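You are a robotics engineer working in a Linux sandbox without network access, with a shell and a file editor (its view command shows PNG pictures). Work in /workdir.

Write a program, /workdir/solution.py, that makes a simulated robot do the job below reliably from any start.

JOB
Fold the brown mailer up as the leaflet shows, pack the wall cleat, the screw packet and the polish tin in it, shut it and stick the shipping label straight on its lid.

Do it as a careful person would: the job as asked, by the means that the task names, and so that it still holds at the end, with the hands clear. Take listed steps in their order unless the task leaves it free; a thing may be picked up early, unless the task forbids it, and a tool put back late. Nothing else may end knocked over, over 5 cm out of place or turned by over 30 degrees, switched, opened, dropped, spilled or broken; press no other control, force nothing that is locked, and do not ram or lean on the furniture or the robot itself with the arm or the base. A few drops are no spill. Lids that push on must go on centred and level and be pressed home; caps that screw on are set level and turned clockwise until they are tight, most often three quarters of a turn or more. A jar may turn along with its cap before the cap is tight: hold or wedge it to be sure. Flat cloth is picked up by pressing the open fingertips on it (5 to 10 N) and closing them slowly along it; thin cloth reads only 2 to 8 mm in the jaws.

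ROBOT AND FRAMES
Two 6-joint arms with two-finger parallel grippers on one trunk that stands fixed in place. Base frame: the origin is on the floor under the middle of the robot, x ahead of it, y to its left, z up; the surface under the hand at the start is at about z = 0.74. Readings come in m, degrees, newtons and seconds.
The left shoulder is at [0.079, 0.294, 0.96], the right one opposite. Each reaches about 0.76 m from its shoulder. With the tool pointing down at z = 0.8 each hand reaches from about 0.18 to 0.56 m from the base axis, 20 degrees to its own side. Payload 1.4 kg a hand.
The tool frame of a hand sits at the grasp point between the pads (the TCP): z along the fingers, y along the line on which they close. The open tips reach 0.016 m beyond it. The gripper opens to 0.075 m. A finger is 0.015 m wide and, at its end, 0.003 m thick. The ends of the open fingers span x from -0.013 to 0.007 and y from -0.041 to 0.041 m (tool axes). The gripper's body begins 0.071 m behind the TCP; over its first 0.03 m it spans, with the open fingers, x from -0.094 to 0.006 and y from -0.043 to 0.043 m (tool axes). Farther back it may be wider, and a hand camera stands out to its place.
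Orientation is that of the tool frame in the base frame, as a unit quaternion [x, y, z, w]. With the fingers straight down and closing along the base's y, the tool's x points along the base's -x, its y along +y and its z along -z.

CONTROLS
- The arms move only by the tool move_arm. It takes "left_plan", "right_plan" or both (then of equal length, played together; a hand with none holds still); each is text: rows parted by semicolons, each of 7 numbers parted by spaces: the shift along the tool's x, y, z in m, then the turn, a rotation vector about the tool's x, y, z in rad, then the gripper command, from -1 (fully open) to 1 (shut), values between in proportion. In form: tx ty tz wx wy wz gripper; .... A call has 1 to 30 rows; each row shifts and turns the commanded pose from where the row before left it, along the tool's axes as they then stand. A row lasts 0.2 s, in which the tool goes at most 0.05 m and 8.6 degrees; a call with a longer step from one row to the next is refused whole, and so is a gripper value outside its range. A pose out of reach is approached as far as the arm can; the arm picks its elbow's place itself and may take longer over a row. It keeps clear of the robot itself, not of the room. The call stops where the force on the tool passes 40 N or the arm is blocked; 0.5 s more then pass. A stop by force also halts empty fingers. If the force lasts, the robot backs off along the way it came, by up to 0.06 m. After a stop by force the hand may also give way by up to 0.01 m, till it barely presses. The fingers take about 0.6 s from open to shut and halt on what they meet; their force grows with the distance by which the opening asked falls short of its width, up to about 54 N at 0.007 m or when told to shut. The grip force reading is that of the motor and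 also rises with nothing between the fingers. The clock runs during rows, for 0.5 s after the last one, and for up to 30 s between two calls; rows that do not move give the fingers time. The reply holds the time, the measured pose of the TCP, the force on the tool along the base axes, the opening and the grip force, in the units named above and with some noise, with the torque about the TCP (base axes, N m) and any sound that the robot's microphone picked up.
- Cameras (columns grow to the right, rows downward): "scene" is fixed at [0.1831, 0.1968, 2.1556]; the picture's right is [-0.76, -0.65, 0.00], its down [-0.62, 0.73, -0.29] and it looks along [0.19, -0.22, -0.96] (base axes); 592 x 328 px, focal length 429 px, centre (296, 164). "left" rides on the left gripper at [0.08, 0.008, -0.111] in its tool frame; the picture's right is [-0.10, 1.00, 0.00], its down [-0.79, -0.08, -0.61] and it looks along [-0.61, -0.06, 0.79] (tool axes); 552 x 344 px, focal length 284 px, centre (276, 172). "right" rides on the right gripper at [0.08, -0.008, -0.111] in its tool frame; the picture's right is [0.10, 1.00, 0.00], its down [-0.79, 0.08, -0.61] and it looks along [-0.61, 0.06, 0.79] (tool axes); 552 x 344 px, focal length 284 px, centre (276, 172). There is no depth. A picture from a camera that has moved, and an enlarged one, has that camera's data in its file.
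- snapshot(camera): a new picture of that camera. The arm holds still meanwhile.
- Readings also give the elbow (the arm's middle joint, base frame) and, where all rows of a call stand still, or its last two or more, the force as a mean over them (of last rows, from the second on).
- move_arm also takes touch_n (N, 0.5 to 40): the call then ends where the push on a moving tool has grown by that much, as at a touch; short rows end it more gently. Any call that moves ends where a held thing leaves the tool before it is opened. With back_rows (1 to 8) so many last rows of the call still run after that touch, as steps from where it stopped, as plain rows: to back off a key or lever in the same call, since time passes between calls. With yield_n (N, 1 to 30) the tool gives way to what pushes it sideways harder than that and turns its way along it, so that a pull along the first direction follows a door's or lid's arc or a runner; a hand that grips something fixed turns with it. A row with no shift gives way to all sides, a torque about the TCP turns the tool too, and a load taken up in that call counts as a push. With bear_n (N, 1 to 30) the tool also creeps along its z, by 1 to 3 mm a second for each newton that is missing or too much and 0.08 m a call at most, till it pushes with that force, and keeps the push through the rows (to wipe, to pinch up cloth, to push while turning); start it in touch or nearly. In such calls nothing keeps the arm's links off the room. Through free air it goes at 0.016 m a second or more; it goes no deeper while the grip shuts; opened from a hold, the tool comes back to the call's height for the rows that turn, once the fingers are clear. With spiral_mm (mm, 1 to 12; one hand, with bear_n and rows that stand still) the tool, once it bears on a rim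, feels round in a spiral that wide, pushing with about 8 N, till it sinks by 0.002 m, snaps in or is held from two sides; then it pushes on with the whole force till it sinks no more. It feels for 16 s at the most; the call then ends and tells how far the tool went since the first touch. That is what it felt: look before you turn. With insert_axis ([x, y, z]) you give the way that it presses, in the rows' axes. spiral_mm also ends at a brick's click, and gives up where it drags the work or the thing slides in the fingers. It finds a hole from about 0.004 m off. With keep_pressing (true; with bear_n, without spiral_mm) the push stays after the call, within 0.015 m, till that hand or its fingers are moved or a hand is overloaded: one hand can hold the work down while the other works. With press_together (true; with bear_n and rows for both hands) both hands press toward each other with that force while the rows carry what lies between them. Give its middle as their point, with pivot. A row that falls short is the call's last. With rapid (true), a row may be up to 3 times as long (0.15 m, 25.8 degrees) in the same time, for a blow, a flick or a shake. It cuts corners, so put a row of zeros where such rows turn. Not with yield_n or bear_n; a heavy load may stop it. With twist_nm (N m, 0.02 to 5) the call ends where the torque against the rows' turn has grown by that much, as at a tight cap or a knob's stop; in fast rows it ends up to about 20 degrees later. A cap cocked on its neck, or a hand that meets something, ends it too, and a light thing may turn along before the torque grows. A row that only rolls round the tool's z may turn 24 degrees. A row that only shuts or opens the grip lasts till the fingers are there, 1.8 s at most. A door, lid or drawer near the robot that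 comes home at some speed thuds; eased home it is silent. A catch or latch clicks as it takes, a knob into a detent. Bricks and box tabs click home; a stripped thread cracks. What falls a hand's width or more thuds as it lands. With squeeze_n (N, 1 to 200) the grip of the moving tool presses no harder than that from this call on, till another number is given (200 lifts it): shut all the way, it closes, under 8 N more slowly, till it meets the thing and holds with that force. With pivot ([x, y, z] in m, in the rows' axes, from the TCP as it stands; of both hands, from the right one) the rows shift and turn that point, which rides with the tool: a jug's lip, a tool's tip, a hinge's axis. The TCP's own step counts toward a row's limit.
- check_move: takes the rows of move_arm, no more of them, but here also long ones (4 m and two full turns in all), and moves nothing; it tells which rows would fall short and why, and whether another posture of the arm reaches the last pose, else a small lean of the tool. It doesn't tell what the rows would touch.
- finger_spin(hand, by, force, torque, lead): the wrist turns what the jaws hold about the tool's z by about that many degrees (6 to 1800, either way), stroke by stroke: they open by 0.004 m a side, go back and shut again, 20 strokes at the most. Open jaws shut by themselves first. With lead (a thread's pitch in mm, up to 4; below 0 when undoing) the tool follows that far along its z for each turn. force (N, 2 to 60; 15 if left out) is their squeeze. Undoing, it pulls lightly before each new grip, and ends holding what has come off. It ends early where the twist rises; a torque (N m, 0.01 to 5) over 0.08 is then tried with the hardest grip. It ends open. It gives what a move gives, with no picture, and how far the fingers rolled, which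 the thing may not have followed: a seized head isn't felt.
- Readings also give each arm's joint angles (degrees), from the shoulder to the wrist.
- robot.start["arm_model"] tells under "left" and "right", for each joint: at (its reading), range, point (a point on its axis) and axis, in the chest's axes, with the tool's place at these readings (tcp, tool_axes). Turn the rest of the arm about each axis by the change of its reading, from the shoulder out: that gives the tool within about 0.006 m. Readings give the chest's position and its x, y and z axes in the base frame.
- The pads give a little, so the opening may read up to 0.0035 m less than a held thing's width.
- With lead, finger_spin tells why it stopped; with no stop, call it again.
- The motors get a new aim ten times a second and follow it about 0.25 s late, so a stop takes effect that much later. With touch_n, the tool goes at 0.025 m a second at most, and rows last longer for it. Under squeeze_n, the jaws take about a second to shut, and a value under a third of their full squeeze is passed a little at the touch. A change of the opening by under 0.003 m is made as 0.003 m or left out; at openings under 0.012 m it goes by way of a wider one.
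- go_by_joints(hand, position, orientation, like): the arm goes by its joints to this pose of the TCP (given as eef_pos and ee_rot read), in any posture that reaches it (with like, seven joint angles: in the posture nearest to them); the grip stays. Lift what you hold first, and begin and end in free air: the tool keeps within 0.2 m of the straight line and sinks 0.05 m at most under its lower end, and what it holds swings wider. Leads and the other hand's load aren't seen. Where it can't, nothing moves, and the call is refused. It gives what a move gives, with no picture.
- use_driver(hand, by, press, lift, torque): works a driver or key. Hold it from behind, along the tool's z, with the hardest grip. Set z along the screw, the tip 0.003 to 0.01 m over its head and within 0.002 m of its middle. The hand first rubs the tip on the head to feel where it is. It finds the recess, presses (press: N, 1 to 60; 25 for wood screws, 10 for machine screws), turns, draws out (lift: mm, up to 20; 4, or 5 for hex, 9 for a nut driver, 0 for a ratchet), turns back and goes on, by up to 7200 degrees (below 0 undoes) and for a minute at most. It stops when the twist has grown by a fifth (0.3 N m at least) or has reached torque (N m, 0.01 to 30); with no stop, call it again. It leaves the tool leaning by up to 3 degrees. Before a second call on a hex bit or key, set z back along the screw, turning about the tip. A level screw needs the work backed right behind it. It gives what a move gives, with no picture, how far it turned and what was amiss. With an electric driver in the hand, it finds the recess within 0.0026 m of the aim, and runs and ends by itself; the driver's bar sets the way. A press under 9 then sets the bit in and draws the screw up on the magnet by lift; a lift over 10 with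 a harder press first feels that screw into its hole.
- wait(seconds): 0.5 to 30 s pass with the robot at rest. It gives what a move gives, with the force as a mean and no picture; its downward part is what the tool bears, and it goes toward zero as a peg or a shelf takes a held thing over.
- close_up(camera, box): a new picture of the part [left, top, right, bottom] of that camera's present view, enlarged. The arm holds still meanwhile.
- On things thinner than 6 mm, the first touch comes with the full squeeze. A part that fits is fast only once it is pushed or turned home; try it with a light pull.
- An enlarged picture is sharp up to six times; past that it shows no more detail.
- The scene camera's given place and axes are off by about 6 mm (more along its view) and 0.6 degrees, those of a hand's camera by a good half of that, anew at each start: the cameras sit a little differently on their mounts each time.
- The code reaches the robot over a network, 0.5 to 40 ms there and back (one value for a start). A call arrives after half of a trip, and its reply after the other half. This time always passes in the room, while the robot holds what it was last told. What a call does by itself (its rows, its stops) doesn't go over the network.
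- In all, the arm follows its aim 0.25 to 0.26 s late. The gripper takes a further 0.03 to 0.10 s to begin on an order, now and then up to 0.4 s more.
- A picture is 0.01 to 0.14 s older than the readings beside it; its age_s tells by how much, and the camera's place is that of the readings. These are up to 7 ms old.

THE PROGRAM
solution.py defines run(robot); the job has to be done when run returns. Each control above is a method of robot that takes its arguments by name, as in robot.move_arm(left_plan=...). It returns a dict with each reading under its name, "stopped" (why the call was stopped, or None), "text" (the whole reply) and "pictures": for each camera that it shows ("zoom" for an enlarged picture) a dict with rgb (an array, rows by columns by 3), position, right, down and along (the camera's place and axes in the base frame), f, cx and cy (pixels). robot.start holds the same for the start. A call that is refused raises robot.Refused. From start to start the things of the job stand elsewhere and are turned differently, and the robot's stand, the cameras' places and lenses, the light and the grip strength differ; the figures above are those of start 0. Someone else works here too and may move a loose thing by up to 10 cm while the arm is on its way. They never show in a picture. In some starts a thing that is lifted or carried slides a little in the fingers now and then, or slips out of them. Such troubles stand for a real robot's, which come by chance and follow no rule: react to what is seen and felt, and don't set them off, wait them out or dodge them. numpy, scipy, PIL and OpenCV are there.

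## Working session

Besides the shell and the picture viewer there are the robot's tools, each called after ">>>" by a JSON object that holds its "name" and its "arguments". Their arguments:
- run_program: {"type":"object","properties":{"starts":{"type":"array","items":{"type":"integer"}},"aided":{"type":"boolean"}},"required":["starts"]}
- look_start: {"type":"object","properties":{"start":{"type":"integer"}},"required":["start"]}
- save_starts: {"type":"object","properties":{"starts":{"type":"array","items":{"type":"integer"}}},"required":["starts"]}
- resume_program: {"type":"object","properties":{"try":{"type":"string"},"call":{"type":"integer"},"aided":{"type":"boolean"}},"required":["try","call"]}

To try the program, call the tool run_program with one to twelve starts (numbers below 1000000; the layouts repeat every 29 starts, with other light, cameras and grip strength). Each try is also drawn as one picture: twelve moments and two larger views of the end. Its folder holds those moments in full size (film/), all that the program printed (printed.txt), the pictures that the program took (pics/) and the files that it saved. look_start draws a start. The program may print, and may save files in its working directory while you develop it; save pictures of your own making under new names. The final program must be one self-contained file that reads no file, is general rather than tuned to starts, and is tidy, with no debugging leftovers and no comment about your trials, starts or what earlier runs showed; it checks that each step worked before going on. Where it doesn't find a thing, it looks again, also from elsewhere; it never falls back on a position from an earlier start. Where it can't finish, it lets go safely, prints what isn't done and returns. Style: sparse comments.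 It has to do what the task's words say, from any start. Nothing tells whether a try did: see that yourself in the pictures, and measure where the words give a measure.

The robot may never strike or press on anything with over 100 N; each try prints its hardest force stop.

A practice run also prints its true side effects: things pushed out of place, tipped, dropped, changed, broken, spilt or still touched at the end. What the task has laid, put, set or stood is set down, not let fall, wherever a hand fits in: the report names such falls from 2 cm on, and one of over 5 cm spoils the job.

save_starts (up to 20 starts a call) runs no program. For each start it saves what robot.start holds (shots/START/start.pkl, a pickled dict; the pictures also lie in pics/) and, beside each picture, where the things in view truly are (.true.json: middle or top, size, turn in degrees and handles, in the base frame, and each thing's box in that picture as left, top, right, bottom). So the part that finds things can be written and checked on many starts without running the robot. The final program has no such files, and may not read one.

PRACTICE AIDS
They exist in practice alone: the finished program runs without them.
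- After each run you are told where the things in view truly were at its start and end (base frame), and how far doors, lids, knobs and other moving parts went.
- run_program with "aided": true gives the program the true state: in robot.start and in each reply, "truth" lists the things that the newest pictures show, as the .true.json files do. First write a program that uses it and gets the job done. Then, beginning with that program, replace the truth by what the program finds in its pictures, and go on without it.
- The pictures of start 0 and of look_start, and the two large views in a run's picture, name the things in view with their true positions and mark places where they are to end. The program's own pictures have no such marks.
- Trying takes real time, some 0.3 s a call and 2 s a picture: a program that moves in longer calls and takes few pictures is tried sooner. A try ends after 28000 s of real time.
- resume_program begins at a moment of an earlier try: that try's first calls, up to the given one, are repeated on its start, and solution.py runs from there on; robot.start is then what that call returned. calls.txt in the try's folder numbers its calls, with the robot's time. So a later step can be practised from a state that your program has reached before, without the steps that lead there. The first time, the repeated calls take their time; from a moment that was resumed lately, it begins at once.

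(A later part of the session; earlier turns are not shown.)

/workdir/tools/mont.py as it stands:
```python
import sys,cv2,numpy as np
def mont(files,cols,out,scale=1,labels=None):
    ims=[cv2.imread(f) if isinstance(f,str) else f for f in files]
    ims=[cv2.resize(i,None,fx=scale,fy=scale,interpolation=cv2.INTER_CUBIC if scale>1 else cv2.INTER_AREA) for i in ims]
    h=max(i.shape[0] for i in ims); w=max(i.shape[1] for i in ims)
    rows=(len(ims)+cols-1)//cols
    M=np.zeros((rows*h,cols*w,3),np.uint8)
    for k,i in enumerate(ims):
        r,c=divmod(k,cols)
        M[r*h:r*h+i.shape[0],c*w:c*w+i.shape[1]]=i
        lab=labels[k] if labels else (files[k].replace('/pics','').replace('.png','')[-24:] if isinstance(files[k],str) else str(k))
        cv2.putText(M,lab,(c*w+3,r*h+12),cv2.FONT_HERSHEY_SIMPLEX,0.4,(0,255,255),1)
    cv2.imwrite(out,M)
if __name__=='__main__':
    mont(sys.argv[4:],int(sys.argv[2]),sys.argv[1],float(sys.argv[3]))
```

```bash
cd /workdir && cat src/e_rig.py; cat src/x_dev.py
```

```text
# ---------------------------------------------------------------- moving

DOWN = axes(-EZ, -EX)


def leaning(yaw, lean):
    """Hand axes with the fingers leaning toward a heading, closing level and across it."""
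    return turn(EZ, yaw) @ turn(EY, -lean) @ DOWN


def grip_for(width):
    return float(np.clip(1 - 2 * width / JAW, -1, 1))


class Rig:
    """The robot in calibrated coordinates."""

    def __init__(self, robot):
        self.robot, self.reply = robot, robot.start
        self.arm = {hand: Arm(hand, robot.start) for hand in HANDS}
        self.aim = {hand: self.read(hand) for hand in HANDS}
        self.grip = dict.fromkeys(HANDS, -1.0)
        self.bench, self.laden, self.clicks, self.halted = None, False, 0, set()
        pictures = robot.start['pictures']
        self.gain = {camera: balance(picture['rgb']) for camera, picture in pictures.items()}
        self.scene = View(pictures['scene'])
        for hand in HANDS:
            self.arm[hand].camera = inv(self.read(hand)) @ View(pictures[hand]).given

    def call(self, control, **arguments):
        reply = getattr(self.robot, control)(**arguments)
        self.clicks += reply['text'].count('click')
        return reply

    def read(self, hand):
        return pose(Rotation.from_quat(self.reply[hand + '_ee_rot']).as_matrix(), self.reply[hand + '_eef_pos'])

    def where(self, hand):
        return self.arm[hand].to_true(self.read(hand))

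    def goal(self, hand):
        return self.arm[hand].to_true(self.aim[hand])

    def force(self, hand):
        return np.array(self.reply.get(hand + '_mean force', self.reply[hand + '_contact_force']))

    def width(self, hand):
        return self.reply[hand + '_grip_width']

    def ease(self, hand, T, mailer=None, jaw=JAW, spare=0):
        """The least of a hand's room to the things about it (mm; they may come nearer by spare) and to its joints' ends."""
        arm = self.arm[hand]
        centres, radii = arm.spheres(T, jaw)
        radii = radii - (np.linalg.norm(centres - T[:3, 3], axis=1) < 0.025 + jaw / 2) * 8 * MM
        trunk = np.maximum(centres[:, 0] - 0.162, centres[:, 2] - 0.862)
        rooms = [(trunk - radii).min(), (centres[:, 2] - radii - TABLE)[2 * len(FINGER):].min()]
        rooms += [thing.clearance(centres, radii) + spare * MM for thing in (mailer, self.bench) if thing]
        return min(min(rooms) / MM, 3 * arm.room(T))

    def move(self, paths, step=0.04, swing=7.5, rest=0, **options):
        """Plays lists of poses, or of (pose, jaw width), one list for each hand."""
        tracks = {hand: [] for hand in paths}
        last = {hand: self.goal(hand) for hand in paths}
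        for k in range(max(map(len, paths.values()))):
            legs, count = {}, 1
            for hand, path in paths.items():
                target = path[min(k, len(path) - 1)]
                if isinstance(target, tuple):
                    target, self.grip[hand] = target[0], grip_for(target[1])
                d = gap(last[hand], target)
                count = max(count, int(np.ceil(max(norm(d[:3]) / step, np.degrees(norm(d[3:])) / swing) - 1e-3)))
                legs[hand] = target
            for hand, target in legs.items():
                tracks[hand] += [(self.arm[hand].to_read(blend(last[hand], target, (i + 1) / count)), self.grip[hand])
                                 for i in range(count)]
                last[hand] = target
        for track in tracks.values():
            track += track[-1:] * rest
        self.play(tracks, **options)

    def play(self, tracks, **options):
        while any(tracks.values()):
            plans, aim = {}, dict(self.aim)
            for hand, track in tracks.items():
                rows = []
                for target, grip in track[:30]:
                    d = gap(aim[hand], target)
                    d *= min(1, 0.0495 / (norm(d[:3]) + 1e-9), 0.149 / (norm(d[3:]) + 1e-9))
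                    rows.append(' '.join(f'{v:.6f}' for v in (*d, grip)))
                    aim[hand] = aim[hand] @ nudge(d)
                plans[hand + '_plan'] = ';'.join(rows)
            try:
                self.reply = self.call('move_arm', **plans, **options)
            except self.robot.Refused as refusal:
                raise Trouble(f'a move was refused: {refusal}') from None
            self.aim, done, stopped, text = aim, 30, self.reply['stopped'], self.reply['text']
            if stopped or 'out of reach' in text:
                self.aim |= {hand: self.read(hand) for hand in tracks}
                self.halted |= set(tracks)
                slipped = re.search(r'row (\d+).*left the tool', stopped or '')
                short = re.search(r'out of reach.*?row (\d+).*short by ([\d.]+) m and ([\d.]+)', text)
                if slipped and not self.laden:
                    done = int(slipped[1])
                elif short and not stopped and float(short[2]) < 0.013 and float(short[3]) < 8:
                    done = int(short[1])
                else:
                    raise Trouble(stopped or 'a pose was out of reach')
            for track in tracks.values():
                del track[:done]

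    def anchor(self):
        """After a stop the commanded pose is known only roughly; a move by the joints sets it anew."""
        for hand in sorted(self.halted):
            T = self.aim[hand]
            try:
                self.reply = self.call('go_by_joints', hand=hand, like=list(self.reply[hand + '_joint angles']),
                                       position=T[:3, 3].tolist(), orientation=Rotation.from_matrix(T[:3, :3]).as_quat().tolist())
            except self.robot.Refused:
                continue
            self.halted.remove(hand)

    def go(self, hand, *path, **options):
        self.move({hand: list(path)}, **options)

    def pause(self, seconds):
        self.reply = self.call('wait', seconds=seconds)

    def look(self, camera, box=None):
        if box is None:
            picture = self.call('snapshot', camera=camera)['pictures'][camera]
        else:
            picture = self.call('close_up', camera=camera, box=[int(v) for v in box])['pictures']['zoom']
        if self.gain[camera] is None:
            self.gain[camera] = balance(picture['rgb'])
        view = View(picture, self.gain[camera])
        if camera == 'scene':
            view.T = self.scene.T
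        else:
            arm = self.arm[camera]
            view.read = view.given @ inv(arm.camera)
            view.hand = arm.to_true(view.read)
            view.T = view.hand @ arm.camera @ arm.mount
        return view

    def zoom(self, points, margin=0.02):
        """An enlarged picture of the scene camera that holds these points."""
        pixels = self.scene.project(points)
        pad = margin * self.scene.f / norm(np.mean(points, 0) - self.scene.T[:3, 3])
        size = self.scene.size
        half = size / 2 * np.clip(((np.ptp(pixels, axis=0) + 2 * pad) / size).max(), 1 / 6, 1)
        middle = np.clip((pixels.min(0) + pixels.max(0)) / 2, half, size - half)
        return self.look('scene', np.r_[middle - half, middle + half])


def parked(hand):
    return tool(turn(EZ, SIDE[hand] * 5) @ DOWN, (0.27, SIDE[hand] * 0.32, 0.96))


def apart(rig, left, right):
    """The room between the two arms at these poses (mm)."""
    (a, r), (b, s) = rig.arm['left'].spheres(left, 0), rig.arm['right'].spheres(right, 0.01)
    return (np.linalg.norm(a[:, None] - b, axis=2) - r[:, None] - s).min() / MM


def settle(rig, hand, T, jaw, tolerance=2 * MM, extra=(0, 0, 0)):
    """Brings the fingertips to T; returns the shift that makes up for the joints' sag."""
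    extra = vec(*extra)
    for _ in range(3):
        rig.go(hand, (shifted(T, extra), jaw), step=0.015, rest=1)
        short = apply(T, TIP) - apply(rig.where(hand), TIP)
        if norm(short) < tolerance:
            break
        extra += 0.8 * short
    return extra


def bear_down(rig, poses, extra, force):
    """Sets hands down at poses on a surface and lowers their shifts until each one bears on it."""
    rig.move({hand: [shifted(T, extra[hand])] for hand, T in poses.items()}, step=0.006)
    for _ in range(5):
        rig.move({hand: [shifted(rig.arm[hand].pushing(T, -EZ * force, CORNER), extra[hand])] for hand, T in poses.items()},
                 step=0.005, rest=2)
        light = [hand for hand in poses if rig.force(hand)[2] < force + 1.5]
        if not light:
            break
        for hand in light:
            extra[hand] = extra[hand] - EZ * 1.5 * MM


def travel(rig, hand, target, mailer=None, jaw=None):
    """Goes to a pose by the roomiest of a few ways, turning as the joints would."""
    arm, start = rig.arm[hand], rig.goal(hand)
    a, b, shift = arm.inverse(start)[0], arm.inverse(target)[0], target[:3, 3] - start[:3, 3]
    shares = np.linspace(0, 1, 3 + int(max(norm(shift) / 0.03, np.degrees(np.abs(b - a)).max() / 6.5)))[1:]
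    line = [pose(arm.forward(a + t * (b - a))[:3, :3], start[:3, 3] + t * shift) for t in shares[:-1]]
    other, best = {OTHER[hand]: rig.goal(OTHER[hand])}, (-np.inf, None)
    for z, (x, y) in itertools.product((0, 0.05), ((0, 0), (0, 0.05), (-0.05, 0.1), (-0.08, 0), (0.05, 0))):
        way = [shifted(T, np.sin(np.pi * t) * vec(x, arm.side * y, z)) for T, t in zip(line, shares)]
        least = min(min(rig.ease(hand, T, mailer), apart(rig, **other, **{hand: T})) for T in way)
        if least > best[0] + 3:
            best = (least, way)
        if least > 30:
            break
    dbg_travel(hand, best[0])
    rig.go(hand, *[T if jaw is None else (T, jaw) for T in best[1] + [target]], rest=1)


def free_hands(rig, mailer):
    """Opens the fingers a little, backs them out of whatever they were at and brings the hands home."""
    rig.laden = False
    for hand in HANDS:
        for way in (-rig.where(hand)[:3, 2] * 0.06, EZ * 0.06, EZ * 0.1):
            T = rig.where(hand)
            if norm(T[:3, 3] - parked(hand)[:3, 3]) < 0.02:
                break
            try:
                rig.go(hand, (T, min(rig.width(hand) + 0.014, JAW)), rest=2, squeeze_n=200)
                rig.go(hand, shifted(T, way), step=0.012)
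                travel(rig, hand, parked(hand), mailer, JAW)
            except Trouble:
                continue


def observe(rig, mailer, *free):
    """Looks where the mailer lies now and how the named panels stand."""
    def fit(guess):
        view = rig.zoom(np.vstack([rim_points(guess), rim_points(guess.folded(dict.fromkeys(free[:1], 0)))]))
        seen, share = refit([view], guess, free)
        for name in free:
            angle = fold_angle(view, seen, name, range(-100, 51, 5) if name == 'lid' else range(-30, 131, 5))
            if abs(angle - seen.angles[name]) > 20:
                other = refit([view], seen.folded({name: angle}), free)
                seen, share = other if other[1] > share - 0.04 else (seen, share)
        return seen, share

    seen, share = fit(mailer)
    if share < 0.45:
        guess, _ = find_mailer(rig.look('scene'), mailer, range(-87, 88, 3))
        seen, share = max((seen, share), fit(guess), key=lambda found: found[1])
    dbg_seen(rig, seen, share, free)
    if share < 0.17:
        raise Trouble('the mailer does not look as it should')
    return seen

# ---- dev harness
import pickle, base64, traceback, builtins
np.set_printoptions(precision=1, suppress=True, linewidth=200)
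LOGF = None; ROBOT = None
def print(*a, **k):
    builtins.print(*a, **k, **({'file': LOGF, 'flush': True} if LOGF else {}))
class Counter:
    def __init__(s, robot, n=0):
        global ROBOT, LOGF
        s._r = robot; s.n = n; s.start = robot.start; s.Refused = robot.Refused; s.truth = {}; s.views = []; ROBOT = s; LOGF = open('log.txt', 'w')
    def __getattr__(s, name):
        f = getattr(s._r, name)
        def g(**kw):
            s.n += 1
            r = f(**kw)
            for t in r.get('truth', []) or []:
                s.truth[t['name']] = t; t['call'] = s.n
            for l in r.get('text', '').split('\n'):
                if any(w in l for w in ('click', 'thud', 'heard', 'crack')): print('  [%d] HEARD %s' % (s.n, l))
            if r.get('stopped'): print('  [%d] STOPPED %s' % (s.n, r['stopped']))
            return r
        return g
def plain(v):
    if isinstance(v, (Mailer, Stations, Bench)): return ('OBJ', type(v).__name__, vars(v))
    return v
def unplain(v):
    return mk(globals()[v[1]], v[2]) if isinstance(v, tuple) and len(v) == 3 and isinstance(v[0], str) and v[0] == 'OBJ' else v
def save(name, rig, **more):
    r = rig.robot
    st = dict(aim=rig.aim, grip=rig.grip, reply={k: v for k, v in rig.reply.items() if k not in ('pictures', 'arm_model')}, arm={h: vars(a) for h, a in rig.arm.items()},
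              scene={k: v for k, v in vars(rig.scene).items() if k in ('camera', 'f', 'centre', 'given', 'T', 'size')})
    st['extra'] = {k: plain(v) for k, v in vars(rig).items() if k not in ('robot', 'aim', 'grip', 'reply', 'arm', 'scene')}
    pickle.dump((r.n, st, {k: plain(v) for k, v in more.items()}), open('ck_%s.pkl' % name, 'wb'))
    print('CK', name, r.n, 't', rig.reply['time_s'])
def restore(robot):
    n, st, more = pickle.loads(base64.b64decode(STATE))
    rig = mk(Rig, dict(aim=st['aim'], grip=st['grip'], reply=st['reply'], arm={h: mk(Arm, a) for h, a in st['arm'].items()}, scene=mk(View, st['scene']), **{k: unplain(v) for k, v in st['extra'].items()}))
    rig.robot = Counter(robot, n) if robot else None
    for a in rig.arm.values(): vars(a).setdefault('shift', EZ * vars(a).get('lift', 0))
    for k, v in dict(laden=False, clicks=0, halted=set()).items(): vars(rig).setdefault(k, v)
    if rig.bench: vars(rig.bench).setdefault('sightings', {})
    return rig, {k: unplain(v) for k, v in more.items()}
def mk(c, d):
    o = c.__new__(c); vars(o).update(d); return o
SHORT = lambda n: n.replace('brown mailer ', '').replace('left ', 'L').replace('right ', 'R').replace(' wall', '').replace('wall ', '').replace('lid wing', 'wing').replace(' flap', '').replace('back ear', 'be').replace('front ear', 'fe')
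def fresh(k=1): return {n: t for n, t in ROBOT.truth.items() if t['call'] > ROBOT.n - k}
def truth_line(T):
    m = T.get('brown mailer')
    return '%s %s' % (m and '(%.0f %.0f %.0f %s)' % (m['centre'][0] * 1000, m['centre'][1] * 1000, m['yaw'], m['tilt']), ' '.join('%s=%.0f' % (SHORT(k), t['now']) for k, t in sorted(T.items()) if 'now' in t and abs(t['now']) > 2))
def tipat(rig, m, h, point=TIP):
    return apply(inv(m.place), apply(rig.where(h), point)) * 1000
def short(v):
    if isinstance(v, (float, np.floating)): return '%.2f' % v if abs(v) < 2 else '%.1f' % v
    if isinstance(v, tuple): return ' '.join(map(short, v))
    return str(v)
def dbg_note(*a): print('[%d]' % ROBOT.n, *map(short, a))
def dbg_travel(hand, room):
    if room < 20: dbg_note('tight travel', hand, room)
def dbg_seen(rig, m, share, free):
    dbg_note('seen', m.place[:2, 3] * 1000, heading(m.place), share, *['%s=%.0f' % (SHORT(k), m.angles[k]) for k in free], '|', truth_line(fresh()))
def dbg_item(rig, name, place, fit):
    t = fresh(2).get(name)
    dbg_note(' ', name[-6:], fit, place is not None and (place[:2, 3] * 1000, round(heading(place))), '|', t and (vec(*t['centre']) * 1000, t['yaw']))
CAMS = ()
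def dbg_label(rig, tag, frame):
    for c in CAMS: rig.look(c)
    t = fresh(len(CAMS)).get('shipping label')
    dbg_note(tag, apply(inv(frame), apply(rig.where('right'), TIP)) * 1000, rig.force('right'), rig.width('right') * 1000, t and (vec(*t['centre']) * 1000, t['yaw'], t['tilt']))
SHOW = None
def dbg(tag, side, cam=None):
    rig, h = side.rig, side.hand
    look = CAMS and (SHOW is None or tag.split()[0] in SHOW)
    if look:
        for c in CAMS: rig.look(h if c == 'hand' else c)
    dbg_note(' ', tag, h[0], tipat(rig, side.mailer, h) * (side.s, 1, 1), rig.force(h), 'w%.1f' % (rig.width(h) * 1000), truth_line(fresh(len(CAMS))) if look else '')
def dbl(tag, side, other, extra=None):
    rig = side.rig
    for c in CAMS: rig.look('right' if c == 'hand' else c)
    dbg_note(' ', tag, tipat(rig, side.mailer, 'right'), tipat(rig, side.mailer, 'left'), *[side.mailer.place[:3, :3].T @ extra[h] * 1000 for h in HANDS[::-1] if extra], truth_line(fresh(len(CAMS))) if CAMS else '')
def dev_run(robot, last=99):
    if 'STATE' in globals():
        rig, st = restore(robot); first = st.pop('k'); job = mk(Job, dict(dict(clicks=0), **st, rig=rig))
    else:
        job, first = Job(Counter(robot)), 0
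    for k, step in list(enumerate(STEPS))[first:last]:
        try: step(job)
        except Exception as e:
            print(traceback.format_exc()[-900:])
            builtins.print('FAILED', step.__name__, ROBOT.n, repr(e)[:200])
            for c in ('scene', 'left', 'right'): job.rig.look(c)
            print(truth_line(fresh(3)))
            return
        save(str(k + 1), job.rig, k=k + 1, **{n: v for n, v in vars(job).items() if n != 'rig'})
    builtins.print('DONE', ROBOT.n)
LOG=[]
_play=Rig.play
def _logged(self,tracks,**o):
    try: _play(self,tracks,**o)
    finally:
        LOG.append((self.robot.n,{h:self.aim[h].copy() for h in HANDS},{k:v for k,v in self.reply.items() if k not in('pictures','arm_model','truth')},o))
        pickle.dump(LOG,open('log.pkl','wb'))
Rig.play=_logged
```

```bash
cd /workdir && sed -n '/CK 3/,$p' runs/092_start5/log.txt | grep -v '^ *File\|^    \|\^^\|sight \|^Traceback' | cut -c1-200 | head -70; echo ======; sed -n '/CK 2/,/CK 3/p' runs/092_start5/log.txt | cut -c1-200 | grep -E 'seen|STOP|Look|swing|94'
```

```text
CK 3 294 t 462.8
[297]   held l [41.8 34.5  0.2] [ 1.3  2.1 25.3] w0.0 
Looking again, as a pose was out of reach
[308] seen [364.9   3.6] -87.4 0.74 front=-2 | (363 5 -87 0) Lbe=72
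Looking again, as the left hand has not got the back ear
[315] seen [372.   -2.5] -83.1 0.77 back=43 | (370 -1 -83 0) Lbe=72
Looking again, as the left hand has not got the back ear
[324] seen [396.7 -42.6] -68.7 0.76 back=42 | (395 -41 -69 0) Lbe=56
Looking again, as the left hand has not got the back ear
[331] seen [396.7 -42.6] -68.7 0.76 back=42 | (395 -41 -69 0) Lbe=56
[334]   held r [ 64.1 -87.2   3.4] [-2.4 -2.  18. ] w0.0 
Looking again, as the left hand has not got the back ear
[347]   held l [41.2 38.5  0.5] [ 1.1  2.6 24.1] w0.0 
[350]   down r [  29.3 -115.1    6.8] [-4.  -3.  24.6] w60.1 
[351] beyond -3.5 -4.6 [-16.2  -7.9  13.2]
[352]   edge r [ 13.  -44.   49.6] [-0.3  1.2 -2.4] w60.1 
[353]   lifted r [ 24.5 -51.9  72.8] [-3.8 -1.8 -0.2] w36.0 
[355]   out r [  33.3 -114.    10.4] [0.2 0.1 2.3] w60.1 
[356]   swept r [ 33.6 -14.6  33.8] [-2.  -1.1  2.8] w34.0 
[357]   set r [ 33.5 -14.1  33.8] [-1.6 -0.7  2.2] w34.0 
[358]   free r [ 29.7 -51.4  98.6] [ 1.2 -0.1 -2.6] w34.0 
[360] seen [401.5 -43.2] -66.5 0.76 front=-2 | (400 -42 -66 0) Lbe=56
Looking again, as the left hand has not got the back ear
[367] seen [401.6 -43.2] -66.5 0.75 back=43 | (400 -42 -66 0) Lbe=56
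Looking again, as the left hand has not got the back ear
[374] seen [401.6 -43.2] -66.5 0.76 back=43 | (400 -42 -66 0) Lbe=56
Looking again, as the left hand has not got the back ear
[381] seen [401.6 -43.2] -66.5 0.75 back=43 | (400 -42 -66 0) Lbe=56
[385]   held r [ 65.3 -91.5   3.7] [-1.2 -2.4 17.8] w0.0 
Looking again, as the left hand has not got the back ear
[397]   held l [40.8 39.   0.1] [-0.1  4.  25.7] w0.0 
[400]   down r [  29.2 -115.8    6.9] [-3.7 -3.  24.4] w59.7 
[401] beyond -3.5 -3.8 [-14.   -8.3  12.6]
[402]   edge r [ 16.1 -53.2  44.6] [ 0.7  0.1 -3.8] w60.1 
[403]   lifted r [ 26.6 -51.8  72.8] [-3.4 -1.8  0.3] w36.0 
[405]   out r [  33.4 -115.5   10.9] [-0.8 -0.4  2.2] w60.1 
[406]   swept r [ 34.  -16.3  33.5] [-2.9 -1.5  2.1] w34.0 
[407]   set r [ 34.  -15.2  33.7] [-2.3 -1.1  2.1] w34.0 
[408]   free r [ 32.6 -56.6  97.2] [-0.9  0.1 -3.1] w34.0 
[410] seen [404.2 -43. ] -65.5 0.74 front=-1 | (402 -42 -65 0) Lbe=56
Looking again, as the left hand has not got the back ear
[417] seen [403.6 -43.3] -65.5 0.74 back=42 | (402 -42 -65 0) Lbe=56
Looking again, as the left hand has not got the back ear
[424] seen [403.6 -43.2] -65.5 0.74 back=42 | (402 -42 -65 0) Lbe=56
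Looking again, as the left hand has not got the back ear
[431] seen [403.6 -43.2] -65.5 0.73 back=42 | (402 -42 -65 0) Lbe=56
[435]   held r [ 65.7 -91.3   3.5] [-3.8 -2.5 19.2] w0.0 
Looking again, as the left hand has not got the back ear
[447]   held l [40.7 37.8 -0.1] [-0.   4.4 25.7] w0.0 
  [450] STOPPED stopped in row 2 (right hand): the force on the tool passed its limit at 40 N (the readings are from after the stop); the commanded pose is now the measured one
Looking again, as stopped in row 2 (right hand): the force on the tool passed its limit at 40 N (the readings are from after the stop); the commanded pose is now the measured one
[458] seen [403.9 -43.3] -65.6 0.73 front=-4 | (402 -42 -65 0) Lbe=56
Looking again, as the left hand has not got the back ear
[465] seen [404.  -43.3] -65.6 0.75 back=42 | (402 -42 -65 0) Lbe=56
Looking again, as the left hand has not got the back ear
[472] seen [404.  -43.2] -65.6 0.74 back=42 | (402 -42 -65 0) Lbe=56
Looking again, as the left hand has not got the back ear
[479] seen [403.9 -43.3] -65.6 0.75 back=42 | (402 -42 -65 0) Lbe=56
[482]   held r [ 63.8 -90.7   3.3] [-1.4 -1.1 18.9] w0.0 
Looking again, as the left hand has not got the back ear
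[495]   held l [36.4 38.4  0.9] [ 0.3  2.3 21.2] w0.0 
[498]   down r [  28.3 -114.5    6.9] [-3.9 -1.9 19.5] w59.7 
[499] beyond -3.5 -13.6 [-12.   -9.3   3.1]
Looking again, as the finger finds no edge to lift
[506] seen [421.7 -39.6] -58.9 0.73 front=-3 | (420 -38 -59 0) Lbe=57
<run_path>.Trouble: the front wall does not stay folded

(420 -38 -59 0) Lbe=57
======
[242]   down l [141.8  94.7   4. ] [-3.7  2.6 11.5] w60.1 
[247]   out l [139.6  94.9  12.6] [-2.1  0.4  1.9] w60.4 
[251]   free l [96.5 98.4 94.9] [ 0.5  0.2 -1.7] w33.7 
[253] seen [338.5   1.1] -94.7 0.81 Lbe=93 | (337 3 -95 0) 
[259]   down r [140.2  94.8   4.8] [ 1.3 -1.1 12.9] w60.4 
[264]   out r [139.4  94.2  11.6] [-0.8 -0.7  3.3] w59.7 
[268]   free r [94.9 96.4 95.1] [ 0.7  0.3 -3.1] w34.0 
[270] seen [338.5   1.1] -94.7 0.75 Rbe=95 | (337 3 -95 0) Rbe=92
[274]   swing12 r [100.3  55.6  43.7] [2.  0.6 8.4] w2.0 
[275]   swing24 r [101.1  47.5  42.5] [-2.2  0.6 17.1] w2.0 
[276]   swing36 r [99.  46.6 40.2] [-3.  -0.3  9.7] w2.0 
[277]   swing48 r [98.1 42.6 36.3] [-3.1 -0.1  9.8] w2.0 
[285]   swing59 l [99.6 40.1 48.2] [ 2.7 -0.2  9.6] w2.0 
[286]   swing71 l [100.   31.7  43.7] [-2.3  0.4 18.3] w2.0 
[287]   swing82 l [99.4 29.8 37.4] [-3.5 -1.1 10.4] w2.0 
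[288]   swing94 l [99.2 26.9 31.4] [-4.3  0.4 14.1] w2.0 
[289]   94 l [98.8 28.2 31.4] [-5.   1.5 12.7] w2.0 
[290]   swing50 l [98.3 59.9 51.2] [-5.9  3.1  0.3] w2.0 
[294] seen [365.2   0.6] -88.4 0.78 back=46 | (364 2 -88 0) Lbe=89
CK 3 294 t 462.8
```

```bash
cd /workdir && sed -n '/CK 4/,$p' runs/092_start24/log.txt | grep -v '^ *File\|^    \|\^^\|sight \|^Traceback' | cut -c1-200 | head -50; grep seen runs/092_start24/log.txt | tail -22 | head -12 | cut -c1-200
```

```text
CK 4 252 t 423.8
Looking again, as a pose was out of reach
[264] seen [402.1  -0.3] -86.8 0.54 back=39 | (402 1 -87 0) back=38 front=85 Rbe=91 Rfe=90
[266] seen [402.1  -0.2] -86.9 0.52 back=39 | (402 1 -87 0) back=38 front=85 Rbe=91 Rfe=90
Looking again, as a pose was out of reach
[278] seen [402.1  -0.2] -86.8 0.53 back=39 | (402 1 -87 0) back=38 front=85 Rbe=91 Rfe=90
[280] seen [402.1  -0.1] -86.9 0.53 back=39 | (402 1 -87 0) back=38 front=85 Rbe=91 Rfe=90
Looking again, as a pose was out of reach
[292] seen [402.1  -0.2] -86.8 0.55 back=39 | (402 1 -87 0) back=38 front=85 Rbe=91 Rfe=90
[294] seen [402.1  -0.1] -86.9 0.55 back=39 | (402 1 -87 0) back=38 front=85 Rbe=91 Rfe=90
Looking again, as a pose was out of reach
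[306] seen [402.   -0.1] -86.8 0.53 back=39 | (402 1 -87 0) back=38 front=85 Rbe=91 Rfe=90
[308] seen [402.1  -0.1] -86.8 0.54 back=39 | (402 1 -87 0) back=38 front=85 Rbe=91 Rfe=90
Looking again, as a pose was out of reach
[320] seen [402.1  -0.2] -86.8 0.54 back=39 | (402 1 -87 0) back=38 front=85 Rbe=91 Rfe=90
[322] seen [402.2  -0.1] -86.8 0.53 back=40 | (402 1 -87 0) back=38 front=85 Rbe=91 Rfe=90
Looking again, as a pose was out of reach
[334] seen [402.1  -0.2] -86.8 0.54 back=39 | (402 1 -87 0) back=38 front=85 Rbe=91 Rfe=90
[336] seen [402.2  -0.1] -86.8 0.53 back=39 | (402 1 -87 0) back=38 front=85 Rbe=91 Rfe=90
<run_path>.Trouble: the side walls do not get rolled in

(402 1 -87 0) back=38 front=85 Rbe=91 Rfe=90
[100] seen [386.8 -68.5] -69.1 0.96 | (387 -68 -69 0) 
[120] seen [386.8 -68.5] -69.1 0.96 | (387 -68 -69 0) 
[139] seen [349.5 -11.8] -85.2 0.94 | (349 -11 -86 0) 
[157] seen [349.4 -11.5] -85.2 0.93 Lbe=92 | (349 -11 -86 0) Lbe=92
[174] seen [349.2 -11.5] -85.2 0.86 Rbe=94 | (349 -11 -85 0) Lbe=92
[198] seen [393.1   0.5] -88.4 0.79 back=46 | (393 1 -89 0) Lbe=89
[214] seen [398.9  -1.1] -87.8 0.66 front=29 back=42 | (399 0 -88 0) Lbe=90
[224] seen [398.9  -0.8] -87.7 0.66 front=74 | (399 0 -88 0) Lbe=90 Lfe=-17 Rfe=-17
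[238] seen [401.3  -2. ] -89.1 0.64 | (401 -1 -89 0) Lfe=90 Rbe=91 Rfe=-17
[252] seen [402.3   0. ] -86.8 0.65 | (402 1 -87 0) Lbe=90 Lfe=90 Rfe=90
[264] seen [402.1  -0.3] -86.8 0.54 back=39 | (402 1 -87 0) back=38 front=85 Rbe=91 Rfe=90
[266] seen [402.1  -0.2] -86.9 0.52 back=39 | (402 1 -87 0) back=38 front=85 Rbe=91 Rfe=90
```

```bash
cd /workdir && cat tools/lib.py | head -80; ls runs/092_start5; sed -n 296,310p runs/092_start5/calls.txt | cut -c1-300; sed -n 252,262p runs/092_start24/calls.txt | cut -c1-300
```

```text
import glob,pickle,json,sys,os
sys.path.insert(0,'/workdir/tools')
for _f in sorted(glob.glob('/workdir/src/[a-w]_*.py'))+['/workdir/src/x_dev.py']:
    exec(compile(open(_f).read(),_f,'exec'))
from mont import mont
def shot(n): return pickle.load(open('/workdir/shots/%d/start.pkl'%n,'rb'))
def truth(n): return {t['name']:t for t in json.load(open(sorted(glob.glob('/workdir/shots/%d/pics/*scene*.true.json'%n))[0]))['things']}
def loadck(f):
    global STATE
    STATE=base64.b64encode(open(f,'rb').read()); return restore(None)
def loadpic(f):
    j=json.load(open(f.replace('.png','.json'))); j['rgb']=cv2.imread(f)[...,::-1].copy(); return j

# ---- offline collision model
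def _seg(a,b,n): return np.linspace(np.array(a,float),np.array(b,float),n)
def _finger():
    P=[]
    for z in list(np.arange(16,-20,-4.0))+list(np.arange(-20,-65,-7.0)):
        xm=np.interp(-z,[-16,-8,0,12,24,35,42,49,54,64],[-6,-12,-22,-34,-46,-58,-68,-82,-94,-94]); t=np.interp(-z,[-16,55],[2.5,20])
        for x in np.linspace(xm,6,max(2,int((6-xm)/10)+1)):
            P+= [(x,0,z),(x,t,z)]
    return np.array(P)
FING=_finger()
BODY=np.array([(x,y,z) for x in np.linspace(-94,6,8) for y in np.linspace(-45,45,7) for z in (-64,-80,-95)]
  +[(-44+30*cosd(a),30*sind(a),z) for a in range(0,360,30) for z in (-105,-125,-145)]
  +[(80+a,b,-111+c) for a in (-15,15) for b in (-21,0,21) for c in (-15,15)]+[(x,y,-111) for x in range(-10,80,12) for y in (-6,6)],float)
def hand_pts(T,w,fingers=True):
    F=[FING*(1,s,1)+(0,s*w*500,0) for s in (-1,1)]
    if fingers=='only': return apply(T,np.vstack(F)*MM)
    if not fingers: F=[f[f[:,2]<-20] for f in F]
    return apply(T,np.vstack(F+[BODY])*MM)
def arm_balls(arm,T):
    q,_=arm.inverse(arm.to_read(T)); _,(s,e,p,w),R4=arm.chain(q)
    C=np.vstack([_seg(e,p,7),_seg(p,w,3),w+R4[:,2]*0.04,w+R4[:,2]*0.075,w-R4[:,2]*0.02]); return C,np.r_[[0.035]*7,[0.038]*3,0.033,0.033,0.03]
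def poly_dist(o,p):
    a,b=o,np.roll(o,-1,0); d=b-a
    t=np.clip(((p[:,None]-a)*d).sum(-1)/(d*d).sum(-1),0,1)
    return np.linalg.norm(p[:,None]-a-t[...,None]*d,axis=-1).min(1)*~inside(o,p)
def panel_gaps(m,P,r=0,names=None):
    fr=m.frames(); out={}
    for n in names or NAMES:
        q=apply(inv(fr[n]),P); out[n]=float((np.hypot(poly_dist(PANELS[n][3],q[:,:2]),q[:,2]-CARD/2)-CARD/2-r).min())*1000
    return out
def body_gap(P,r=0): return float((np.maximum(P[:,0]-0.162,P[:,2]-0.862)-r).min())*1000
def report(arm,T,w,m=None,skip=(),fingers=True):
    H=hand_pts(T,w,fingers); C,r=arm_balls(arm,T)
    o=dict(room=arm.room(arm.to_read(T)),table=min((hand_pts(T,w,False)[:,2]-TABLE).min(),(C[:,2]-r-TABLE).min())*1000,body=min(body_gap(H),body_gap(C[5:],r[5:])))
    if m is not None:
        names=[n for n in NAMES if n not in skip]
        g=panel_gaps(m,H,names=names or ["floor"]); g2=panel_gaps(m,C,r,names=names or ["floor"]); g={k:min(g[k],g2[k]) for k in g}
        k=min(g,key=g.get); o[k]=g[k]
    return o
def fmt(o): return ' '.join('%s=%.0f'%kv for kv in o.items())
def arms_gap(arms,Ts,ws):
    S=[]
    for h in HANDS:
        H=hand_pts(Ts[h],ws[h]); C,r=arm_balls(arms[h],Ts[h]); S.append((np.vstack([H,C]),np.r_[np.zeros(len(H)),r]))
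    from scipy.spatial.distance import cdist
    return float((cdist(S[0][0],S[1][0])-S[0][1][:,None]-S[1][1]).min())*1000
def draw(m,hands,eye,at,arms=None,f=700,size=(460,360),label=''):
    """hands: list of (hand,T,w); eye, at in mailer mm"""
    eye,at=m.at(*eye),m.at(*at); z=unit(at-eye); x=unit(np.cross(z,EZ if abs(z[2])<0.99 else m.way(0,1))); C=inv(pose(np.c_[x,np.cross(z,x),z],eye))
    im=np.full((size[1],size[0],3),(90,120,80),np.uint8); zb=np.full(im.shape[:2],0.0)
    U,V=np.meshgrid((np.arange(size[0])-size[0]/2)/f,(np.arange(size[1])-size[1]/2)/f)
    def face(P,col):
        q=apply(C,P); n=np.cross(q[1]-q[0],q[2]-q[0])
        for k in range(3,len(q)):
            if norm(n)<1e-9: n=np.cross(q[1]-q[0],q[k]-q[0])
        if norm(n)<1e-12 or q[:,2].min()<0.02: return
        n=unit(n); px=np.round((q[:,:2]/q[:,2:]*f+np.array(size)/2)*16).astype(np.int32)
        mk=np.zeros(im.shape[:2],np.uint8); cv2.fillPoly(mk,[px],1,shift=4); cv2.polylines(mk,[px],True,2,shift=4)
        iz=(n[0]*U+n[1]*V+n[2])/(n@q[0]+1e-12); iz=np.clip(iz,1/q[:,2].max(),1/q[:,2].min()); ok=(mk>0)&(iz>zb-1e-4); zb[ok]=iz[ok]
        im[ok]=np.array(col)*(0.6+0.4*abs(n@unit((0.3,-0.5,-0.8)))); im[ok&(mk==2)]=np.array(col)*0.45
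    def prism(T,A,B,col):
        A,B=apply(T,np.array(A,float)),apply(T,np.array(B,float)); face(A,col); face(B,col)
        for i in range(len(A)): face(np.array([A[i-1],A[i],B[i]]),col); face(np.array([A[i-1],B[i],B[i-1]]),col)
    def box(T,lo,hi,col): prism(T,*[[vec(x,y,z)*MM for x,y in ((lo[0],lo[1]),(hi[0],lo[1]),(hi[0],hi[1]),(lo[0],hi[1]))] for z in (lo[2],hi[2])],col)
    for n,T in m.frames().items():
        o=PANELS[n][3]
        for zz,col in ((0,(110,150,200)),(CARD,(130,190,235))): face(apply(T,np.c_[o,np.full(len(o),zz)]),col)
calls.txt
ck_1.pkl
ck_2.pkl
ck_3.pkl
film
film.png
log.pkl
log.txt
pics
printed.txt
solution.py
296 467.9 s move_arm
297 470.1 s move_arm
298 473.6 s move_arm
299 474.3 s move_arm
300 475.0 s move_arm
301 476.1 s move_arm
302 477.6 s move_arm
303 482.0 s move_arm
304 483.1 s move_arm
305 484.6 s move_arm
306 490.3 s move_arm
307 491.0 s go_by_joints
308 491.0 s close_up
309 493.5 s move_arm
310 494.8 s move_arm
252 423.8 s close_up
253 426.3 s move_arm
254 427.6 s move_arm
255 428.3 s move_arm
256 429.0 s move_arm
257 430.8 s move_arm
258 431.7 s move_arm
259 432.4 s move_arm
260 433.8 s move_arm
261 434.5 s move_arm
262 435.2 s move_arm
```

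```bash
cd /workdir && sed -n '/CK 4/,$p' runs/092_start4/log.txt | grep -v '^ *File\|^    \|\^^\|sight \|^Traceback' | cut -c1-200 | head -70; sed -n '/CK 3/,/CK 4/p' runs/092_start4/log.txt | cut -c1-200 | grep -E 'seen|STOP|Look|swe|set|shut'
```

```text
CK 4 294 t 496.7
[299]   swing54 r [106.5  27.7  53.6] [4.  1.4 4.5] w1.9 
[300]   swing66 r [106.4  18.2  47.9] [0.7 0.6 6.9] w1.9 
[301]   swing78 r [104.7  15.7  40.9] [1.  0.9 0.1] w1.9 
[302]   swing90 r [102.8   8.1  33.7] [0.  0.8 7. ] w2.2 
[303] seen [383.6  -4.1] -85.8 0.69 back=83 | (382 -4 -86 1) back=82 front=87 Lbe=89 Rbe=92 Rfe=91
[304]   swing94 r [101.4  11.3  33.8] [-1.2 -1.4 12.2] w2.2 
[305] seen [381.9  -3.4] -85.0 0.80 back=80 | (381 -4 -85 0) back=80 front=88 Lbe=89 Rbe=92 Rfe=92
[306]   swing98 r [100.7  13.9  35.2] [-1.5 -0.5 11.8] w2.2 
[307] seen [381.9  -3.4] -84.9 0.80 back=79 | (381 -3 -85 0) back=79 front=90 Lbe=89 Rbe=93 Rfe=92
[310]   tilted l [264.3  -7.8  11.4] [ 0.4 -0.2  2.5] w0.0 
[311]   under l [234.1  -9.9   7.7] [ 3.7  4.8 -2.6] w0.0 
[313]   90 l [110.6  -8.7  97.2] [-4.1  3.3  0.4] w71.5 
[314]   168 l [92.  -8.2 78. ] [-2.9  2.6  3.3] w71.8 
[315]   228 l [86.1 -7.5 38.5] [-3.2  1.   5. ] w51.8 
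[316]   250 l [92.7 -4.9 32.9] [-7.6  1.2 24.6] w25.0 
[318]   shut l [98.9 -4.6 30.8] [-4.5  2.  11.9] w8.4 
[320]   drag l [98.5 -3.7 24.8] [-2.2  0.5 12.2] w9.1 
[321]   drag l [98.6 -2.9 20.5] [-1.7  0.5 11.4] w9.1 
[322]   drag l [98.9 -2.2 16.5] [-2.   0.6 11.7] w9.1 
[325]   shut l [103.1  -9.   31. ] [-1.4  1.2 -2.9] w8.2 
[327]   drag l [101.9  -9.5  27.4] [-1.3  2.   8.6] w8.9 
[328]   drag l [103.3  -7.1  23.4] [-4.2  2.8 13.8] w9.1 
[329]   drag l [102.9  -5.8  15.2] [-3.   1.8 12.8] w9.1 
[332]   shut l [102.5  -8.   34.8] [-2.1  2.   0.1] w8.2 
[334]   drag l [101.9  -8.3  30.9] [-1.4  0.9  6.6] w8.6 
[335]   drag l [103.3  -7.7  29.4] [-4.7  2.2 18.8] w8.6 
[336]   drag l [103.2  -4.3  16.5] [-4.2  2.  18.2] w8.9 
[339]   shut l [102.   -7.6  30.3] [-0.7  0.5 -0. ] w8.2 
[341]   drag l [102.5  -8.   27.5] [-2.   0.6 12. ] w8.6 
[342]   drag l [103.4  -7.2  25.5] [-5.7  2.1 21.6] w8.6 
[343]   drag l [102.9  -4.8  16.1] [-4.5  1.5 17.9] w8.9 
[346]   shut l [103.4  -7.9  34.7] [-2.4  2.1  0.1] w8.2 
[348]   drag l [103.3  -9.   31.5] [-1.6  1.4  9.7] w8.6 
[349]   drag l [104.8  -7.9  29.3] [-5.5  2.6 21.6] w8.6 
[350]   drag l [103.5  -4.7  15.6] [-4.2  2.5 18. ] w9.1 
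[353]   shut l [102.3  -7.9  24.1] [ 2.3 -1.8  0.2] w8.4 
[355]   drag l [102.4  -8.9  21.7] [-1.5  0.7  7.5] w8.4 
[356]   drag l [103.5  -8.4  20.3] [-7.6  3.4 23.9] w8.4 
[357]   drag l [104.8  -9.1  17.8] [-8.4  1.5 29.9] w8.4 
[360]   shut l [102.9  -8.9  33.2] [-2.5  1.4  0. ] w8.2 
[362]   drag l [104.   -9.   30.9] [-3.5  1.  12.7] w8.6 
[363]   drag l [104.5  -8.5  28.4] [-6.1  2.3 22.2] w8.6 
[364]   drag l [103.6  -5.   14.9] [-4.3  1.6 18. ] w8.9 
Looking again, as the tabs of the left wall do not click home
[373] seen [384.5  -0.2] -85.9 0.56 back=39 | (383 0 -86 0) Lfe=90 Linner=72 Louter=51 Ltop=31 Rfe=90
[375] seen [384.6  -0.2] -85.9 0.54 back=39 | (383 0 -86 0) Lfe=90 Linner=72 Louter=51 Ltop=31 Rfe=90
[379]   swing51 r [104.4  39.7  53.4] [3.5 0.7 5.5] w2.2 
[380]   swing64 r [104.8  28.3  49.8] [-3.  -0.1 16.3] w2.2 
[381]   swing77 r [101.1  34.1  44. ] [-2.3  0.   7.1] w2.2 
[382]   swing90 r [100.3  27.4  36. ] [-1.  -0.6  7.5] w2.2 
[383] seen [380.8  -2.6] -83.6 0.58 back=89 | (379 -3 -83 0) back=90 front=89 Lbe=87 Rbe=92 Rfe=90
[386]   tilted l [267.4  -8.5   8.8] [ 0.7 -0.6  2.3] w0.0 
[387]   under l [233.4  -9.1   8. ] [ 2.   0.2 -0.4] w0.0 
[389]   90 l [112.   -8.1  96.7] [-3.1  1.2 -1. ] w72.0 
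[390]   168 l [98.5 -8.9 74.9] [-2.4  3.5  0.6] w72.0 
[391]   228 l [107.  -12.7  33.3] [-1.4  4.   1.9] w52.6 
[392]   250 l [103.8  -8.4  23.5] [0.  0.2 2.7] w21.6 
[394]   shut l [101.6  -5.8  25. ] [-2.1  1.9  0.2] w1.9 
Looking again, as the left wall has not rolled over
[403] seen [386.1  -0.6] -83.2 0.39 back=42 | (379 -2 -83 15) Lfe=90 Linner=60 Louter=22 Ltop=24 Rfe=90
[407] seen [385.9  -1. ] -83.1 0.39 back=41 | (379 -2 -83 15) Lfe=90 Linner=60 Louter=22 Ltop=24 Rfe=90
[411]   swing53 r [103.5  39.3  54.5] [3.1 0.8 8.4] w2.2 
[412]   swing65 r [104.   27.5  52.5] [-3.7 -1.4 23.3] w2.2 
[413]   swing78 r [100.7  36.9  49.1] [ 0.  -0.1  6.1] w2.2 
[414]   swing90 r [99.7 33.9 43.3] [-2.6 -0.8  9. ] w2.2 
[415] seen [388.2   1.6] -84.1 0.64 back=73 | (387 1 -84 0) back=72 front=87 Lbe=89 Lfe=90 Rbe=89
[416]   swing94 r [98.1 30.9 40.8] [1.2 0.1 5.7] w2.2 
[417] seen [389.4   2.1] -84.4 0.65 back=77 | (388 2 -84 0) back=77 front=87 Lbe=89 Lfe=90 Rbe=89
[418]   swing98 r [97.1 28.1 38.9] [-0.2 -0.2 11. ] w2.2 
[205] seen [380.3   4.7] -89.0 0.74 back=45 | (379 4 -89 0) 
[222] seen [390.1  -0.1] -87.8 0.71 front=28 back=42 | (389 0 -88 0) 
[228]   swept r [ 35.9 -12.4  34.1] [-16.3  -0.4  22. ] w33.8 
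[229]   set r [ 34.9 -10.5  31.6] [-8.9  1.2 11.7] w33.8 
[232] seen [390.3  -0.6] -87.6 0.68 front=84 | (389 0 -87 0) Lfe=-30 Rfe=-30
[241]   shut l [ 72.4 -64.6  37.6] [ 2.2 -0.9 -1.3] w2.4 
Looking again, as the left hand has not got the front ear flat on its wall
[248] seen [390.9  -2.8] -89.1 0.63 | (390 -3 -89 0) Lfe=-24 Rfe=-30
[257]   shut l [ 68.1 -62.1  39.9] [ 2.3 -1.6  2.5] w7.9 
[263] seen [392.6  -3.5] -90.3 0.67 | (392 -4 -90 0) Lfe=90 Rfe=-29
[272]   shut r [ 75.7 -59.5  34.3] [-0.7 -1.1 -0.7] w2.9 
Looking again, as the right hand has not got the front ear flat on its wall
[279] seen [396.2   0.4] -89.4 0.59 | (395 0 -89 0) Lfe=80 Rfe=-17
[288]   shut r [ 77.2 -59.8  34.2] [ 3.  -0.3 -0.1] w6.2 
[294] seen [398.7   2.6] -87.3 0.59 | (398 2 -87 0) Lfe=80 Rfe=90
```

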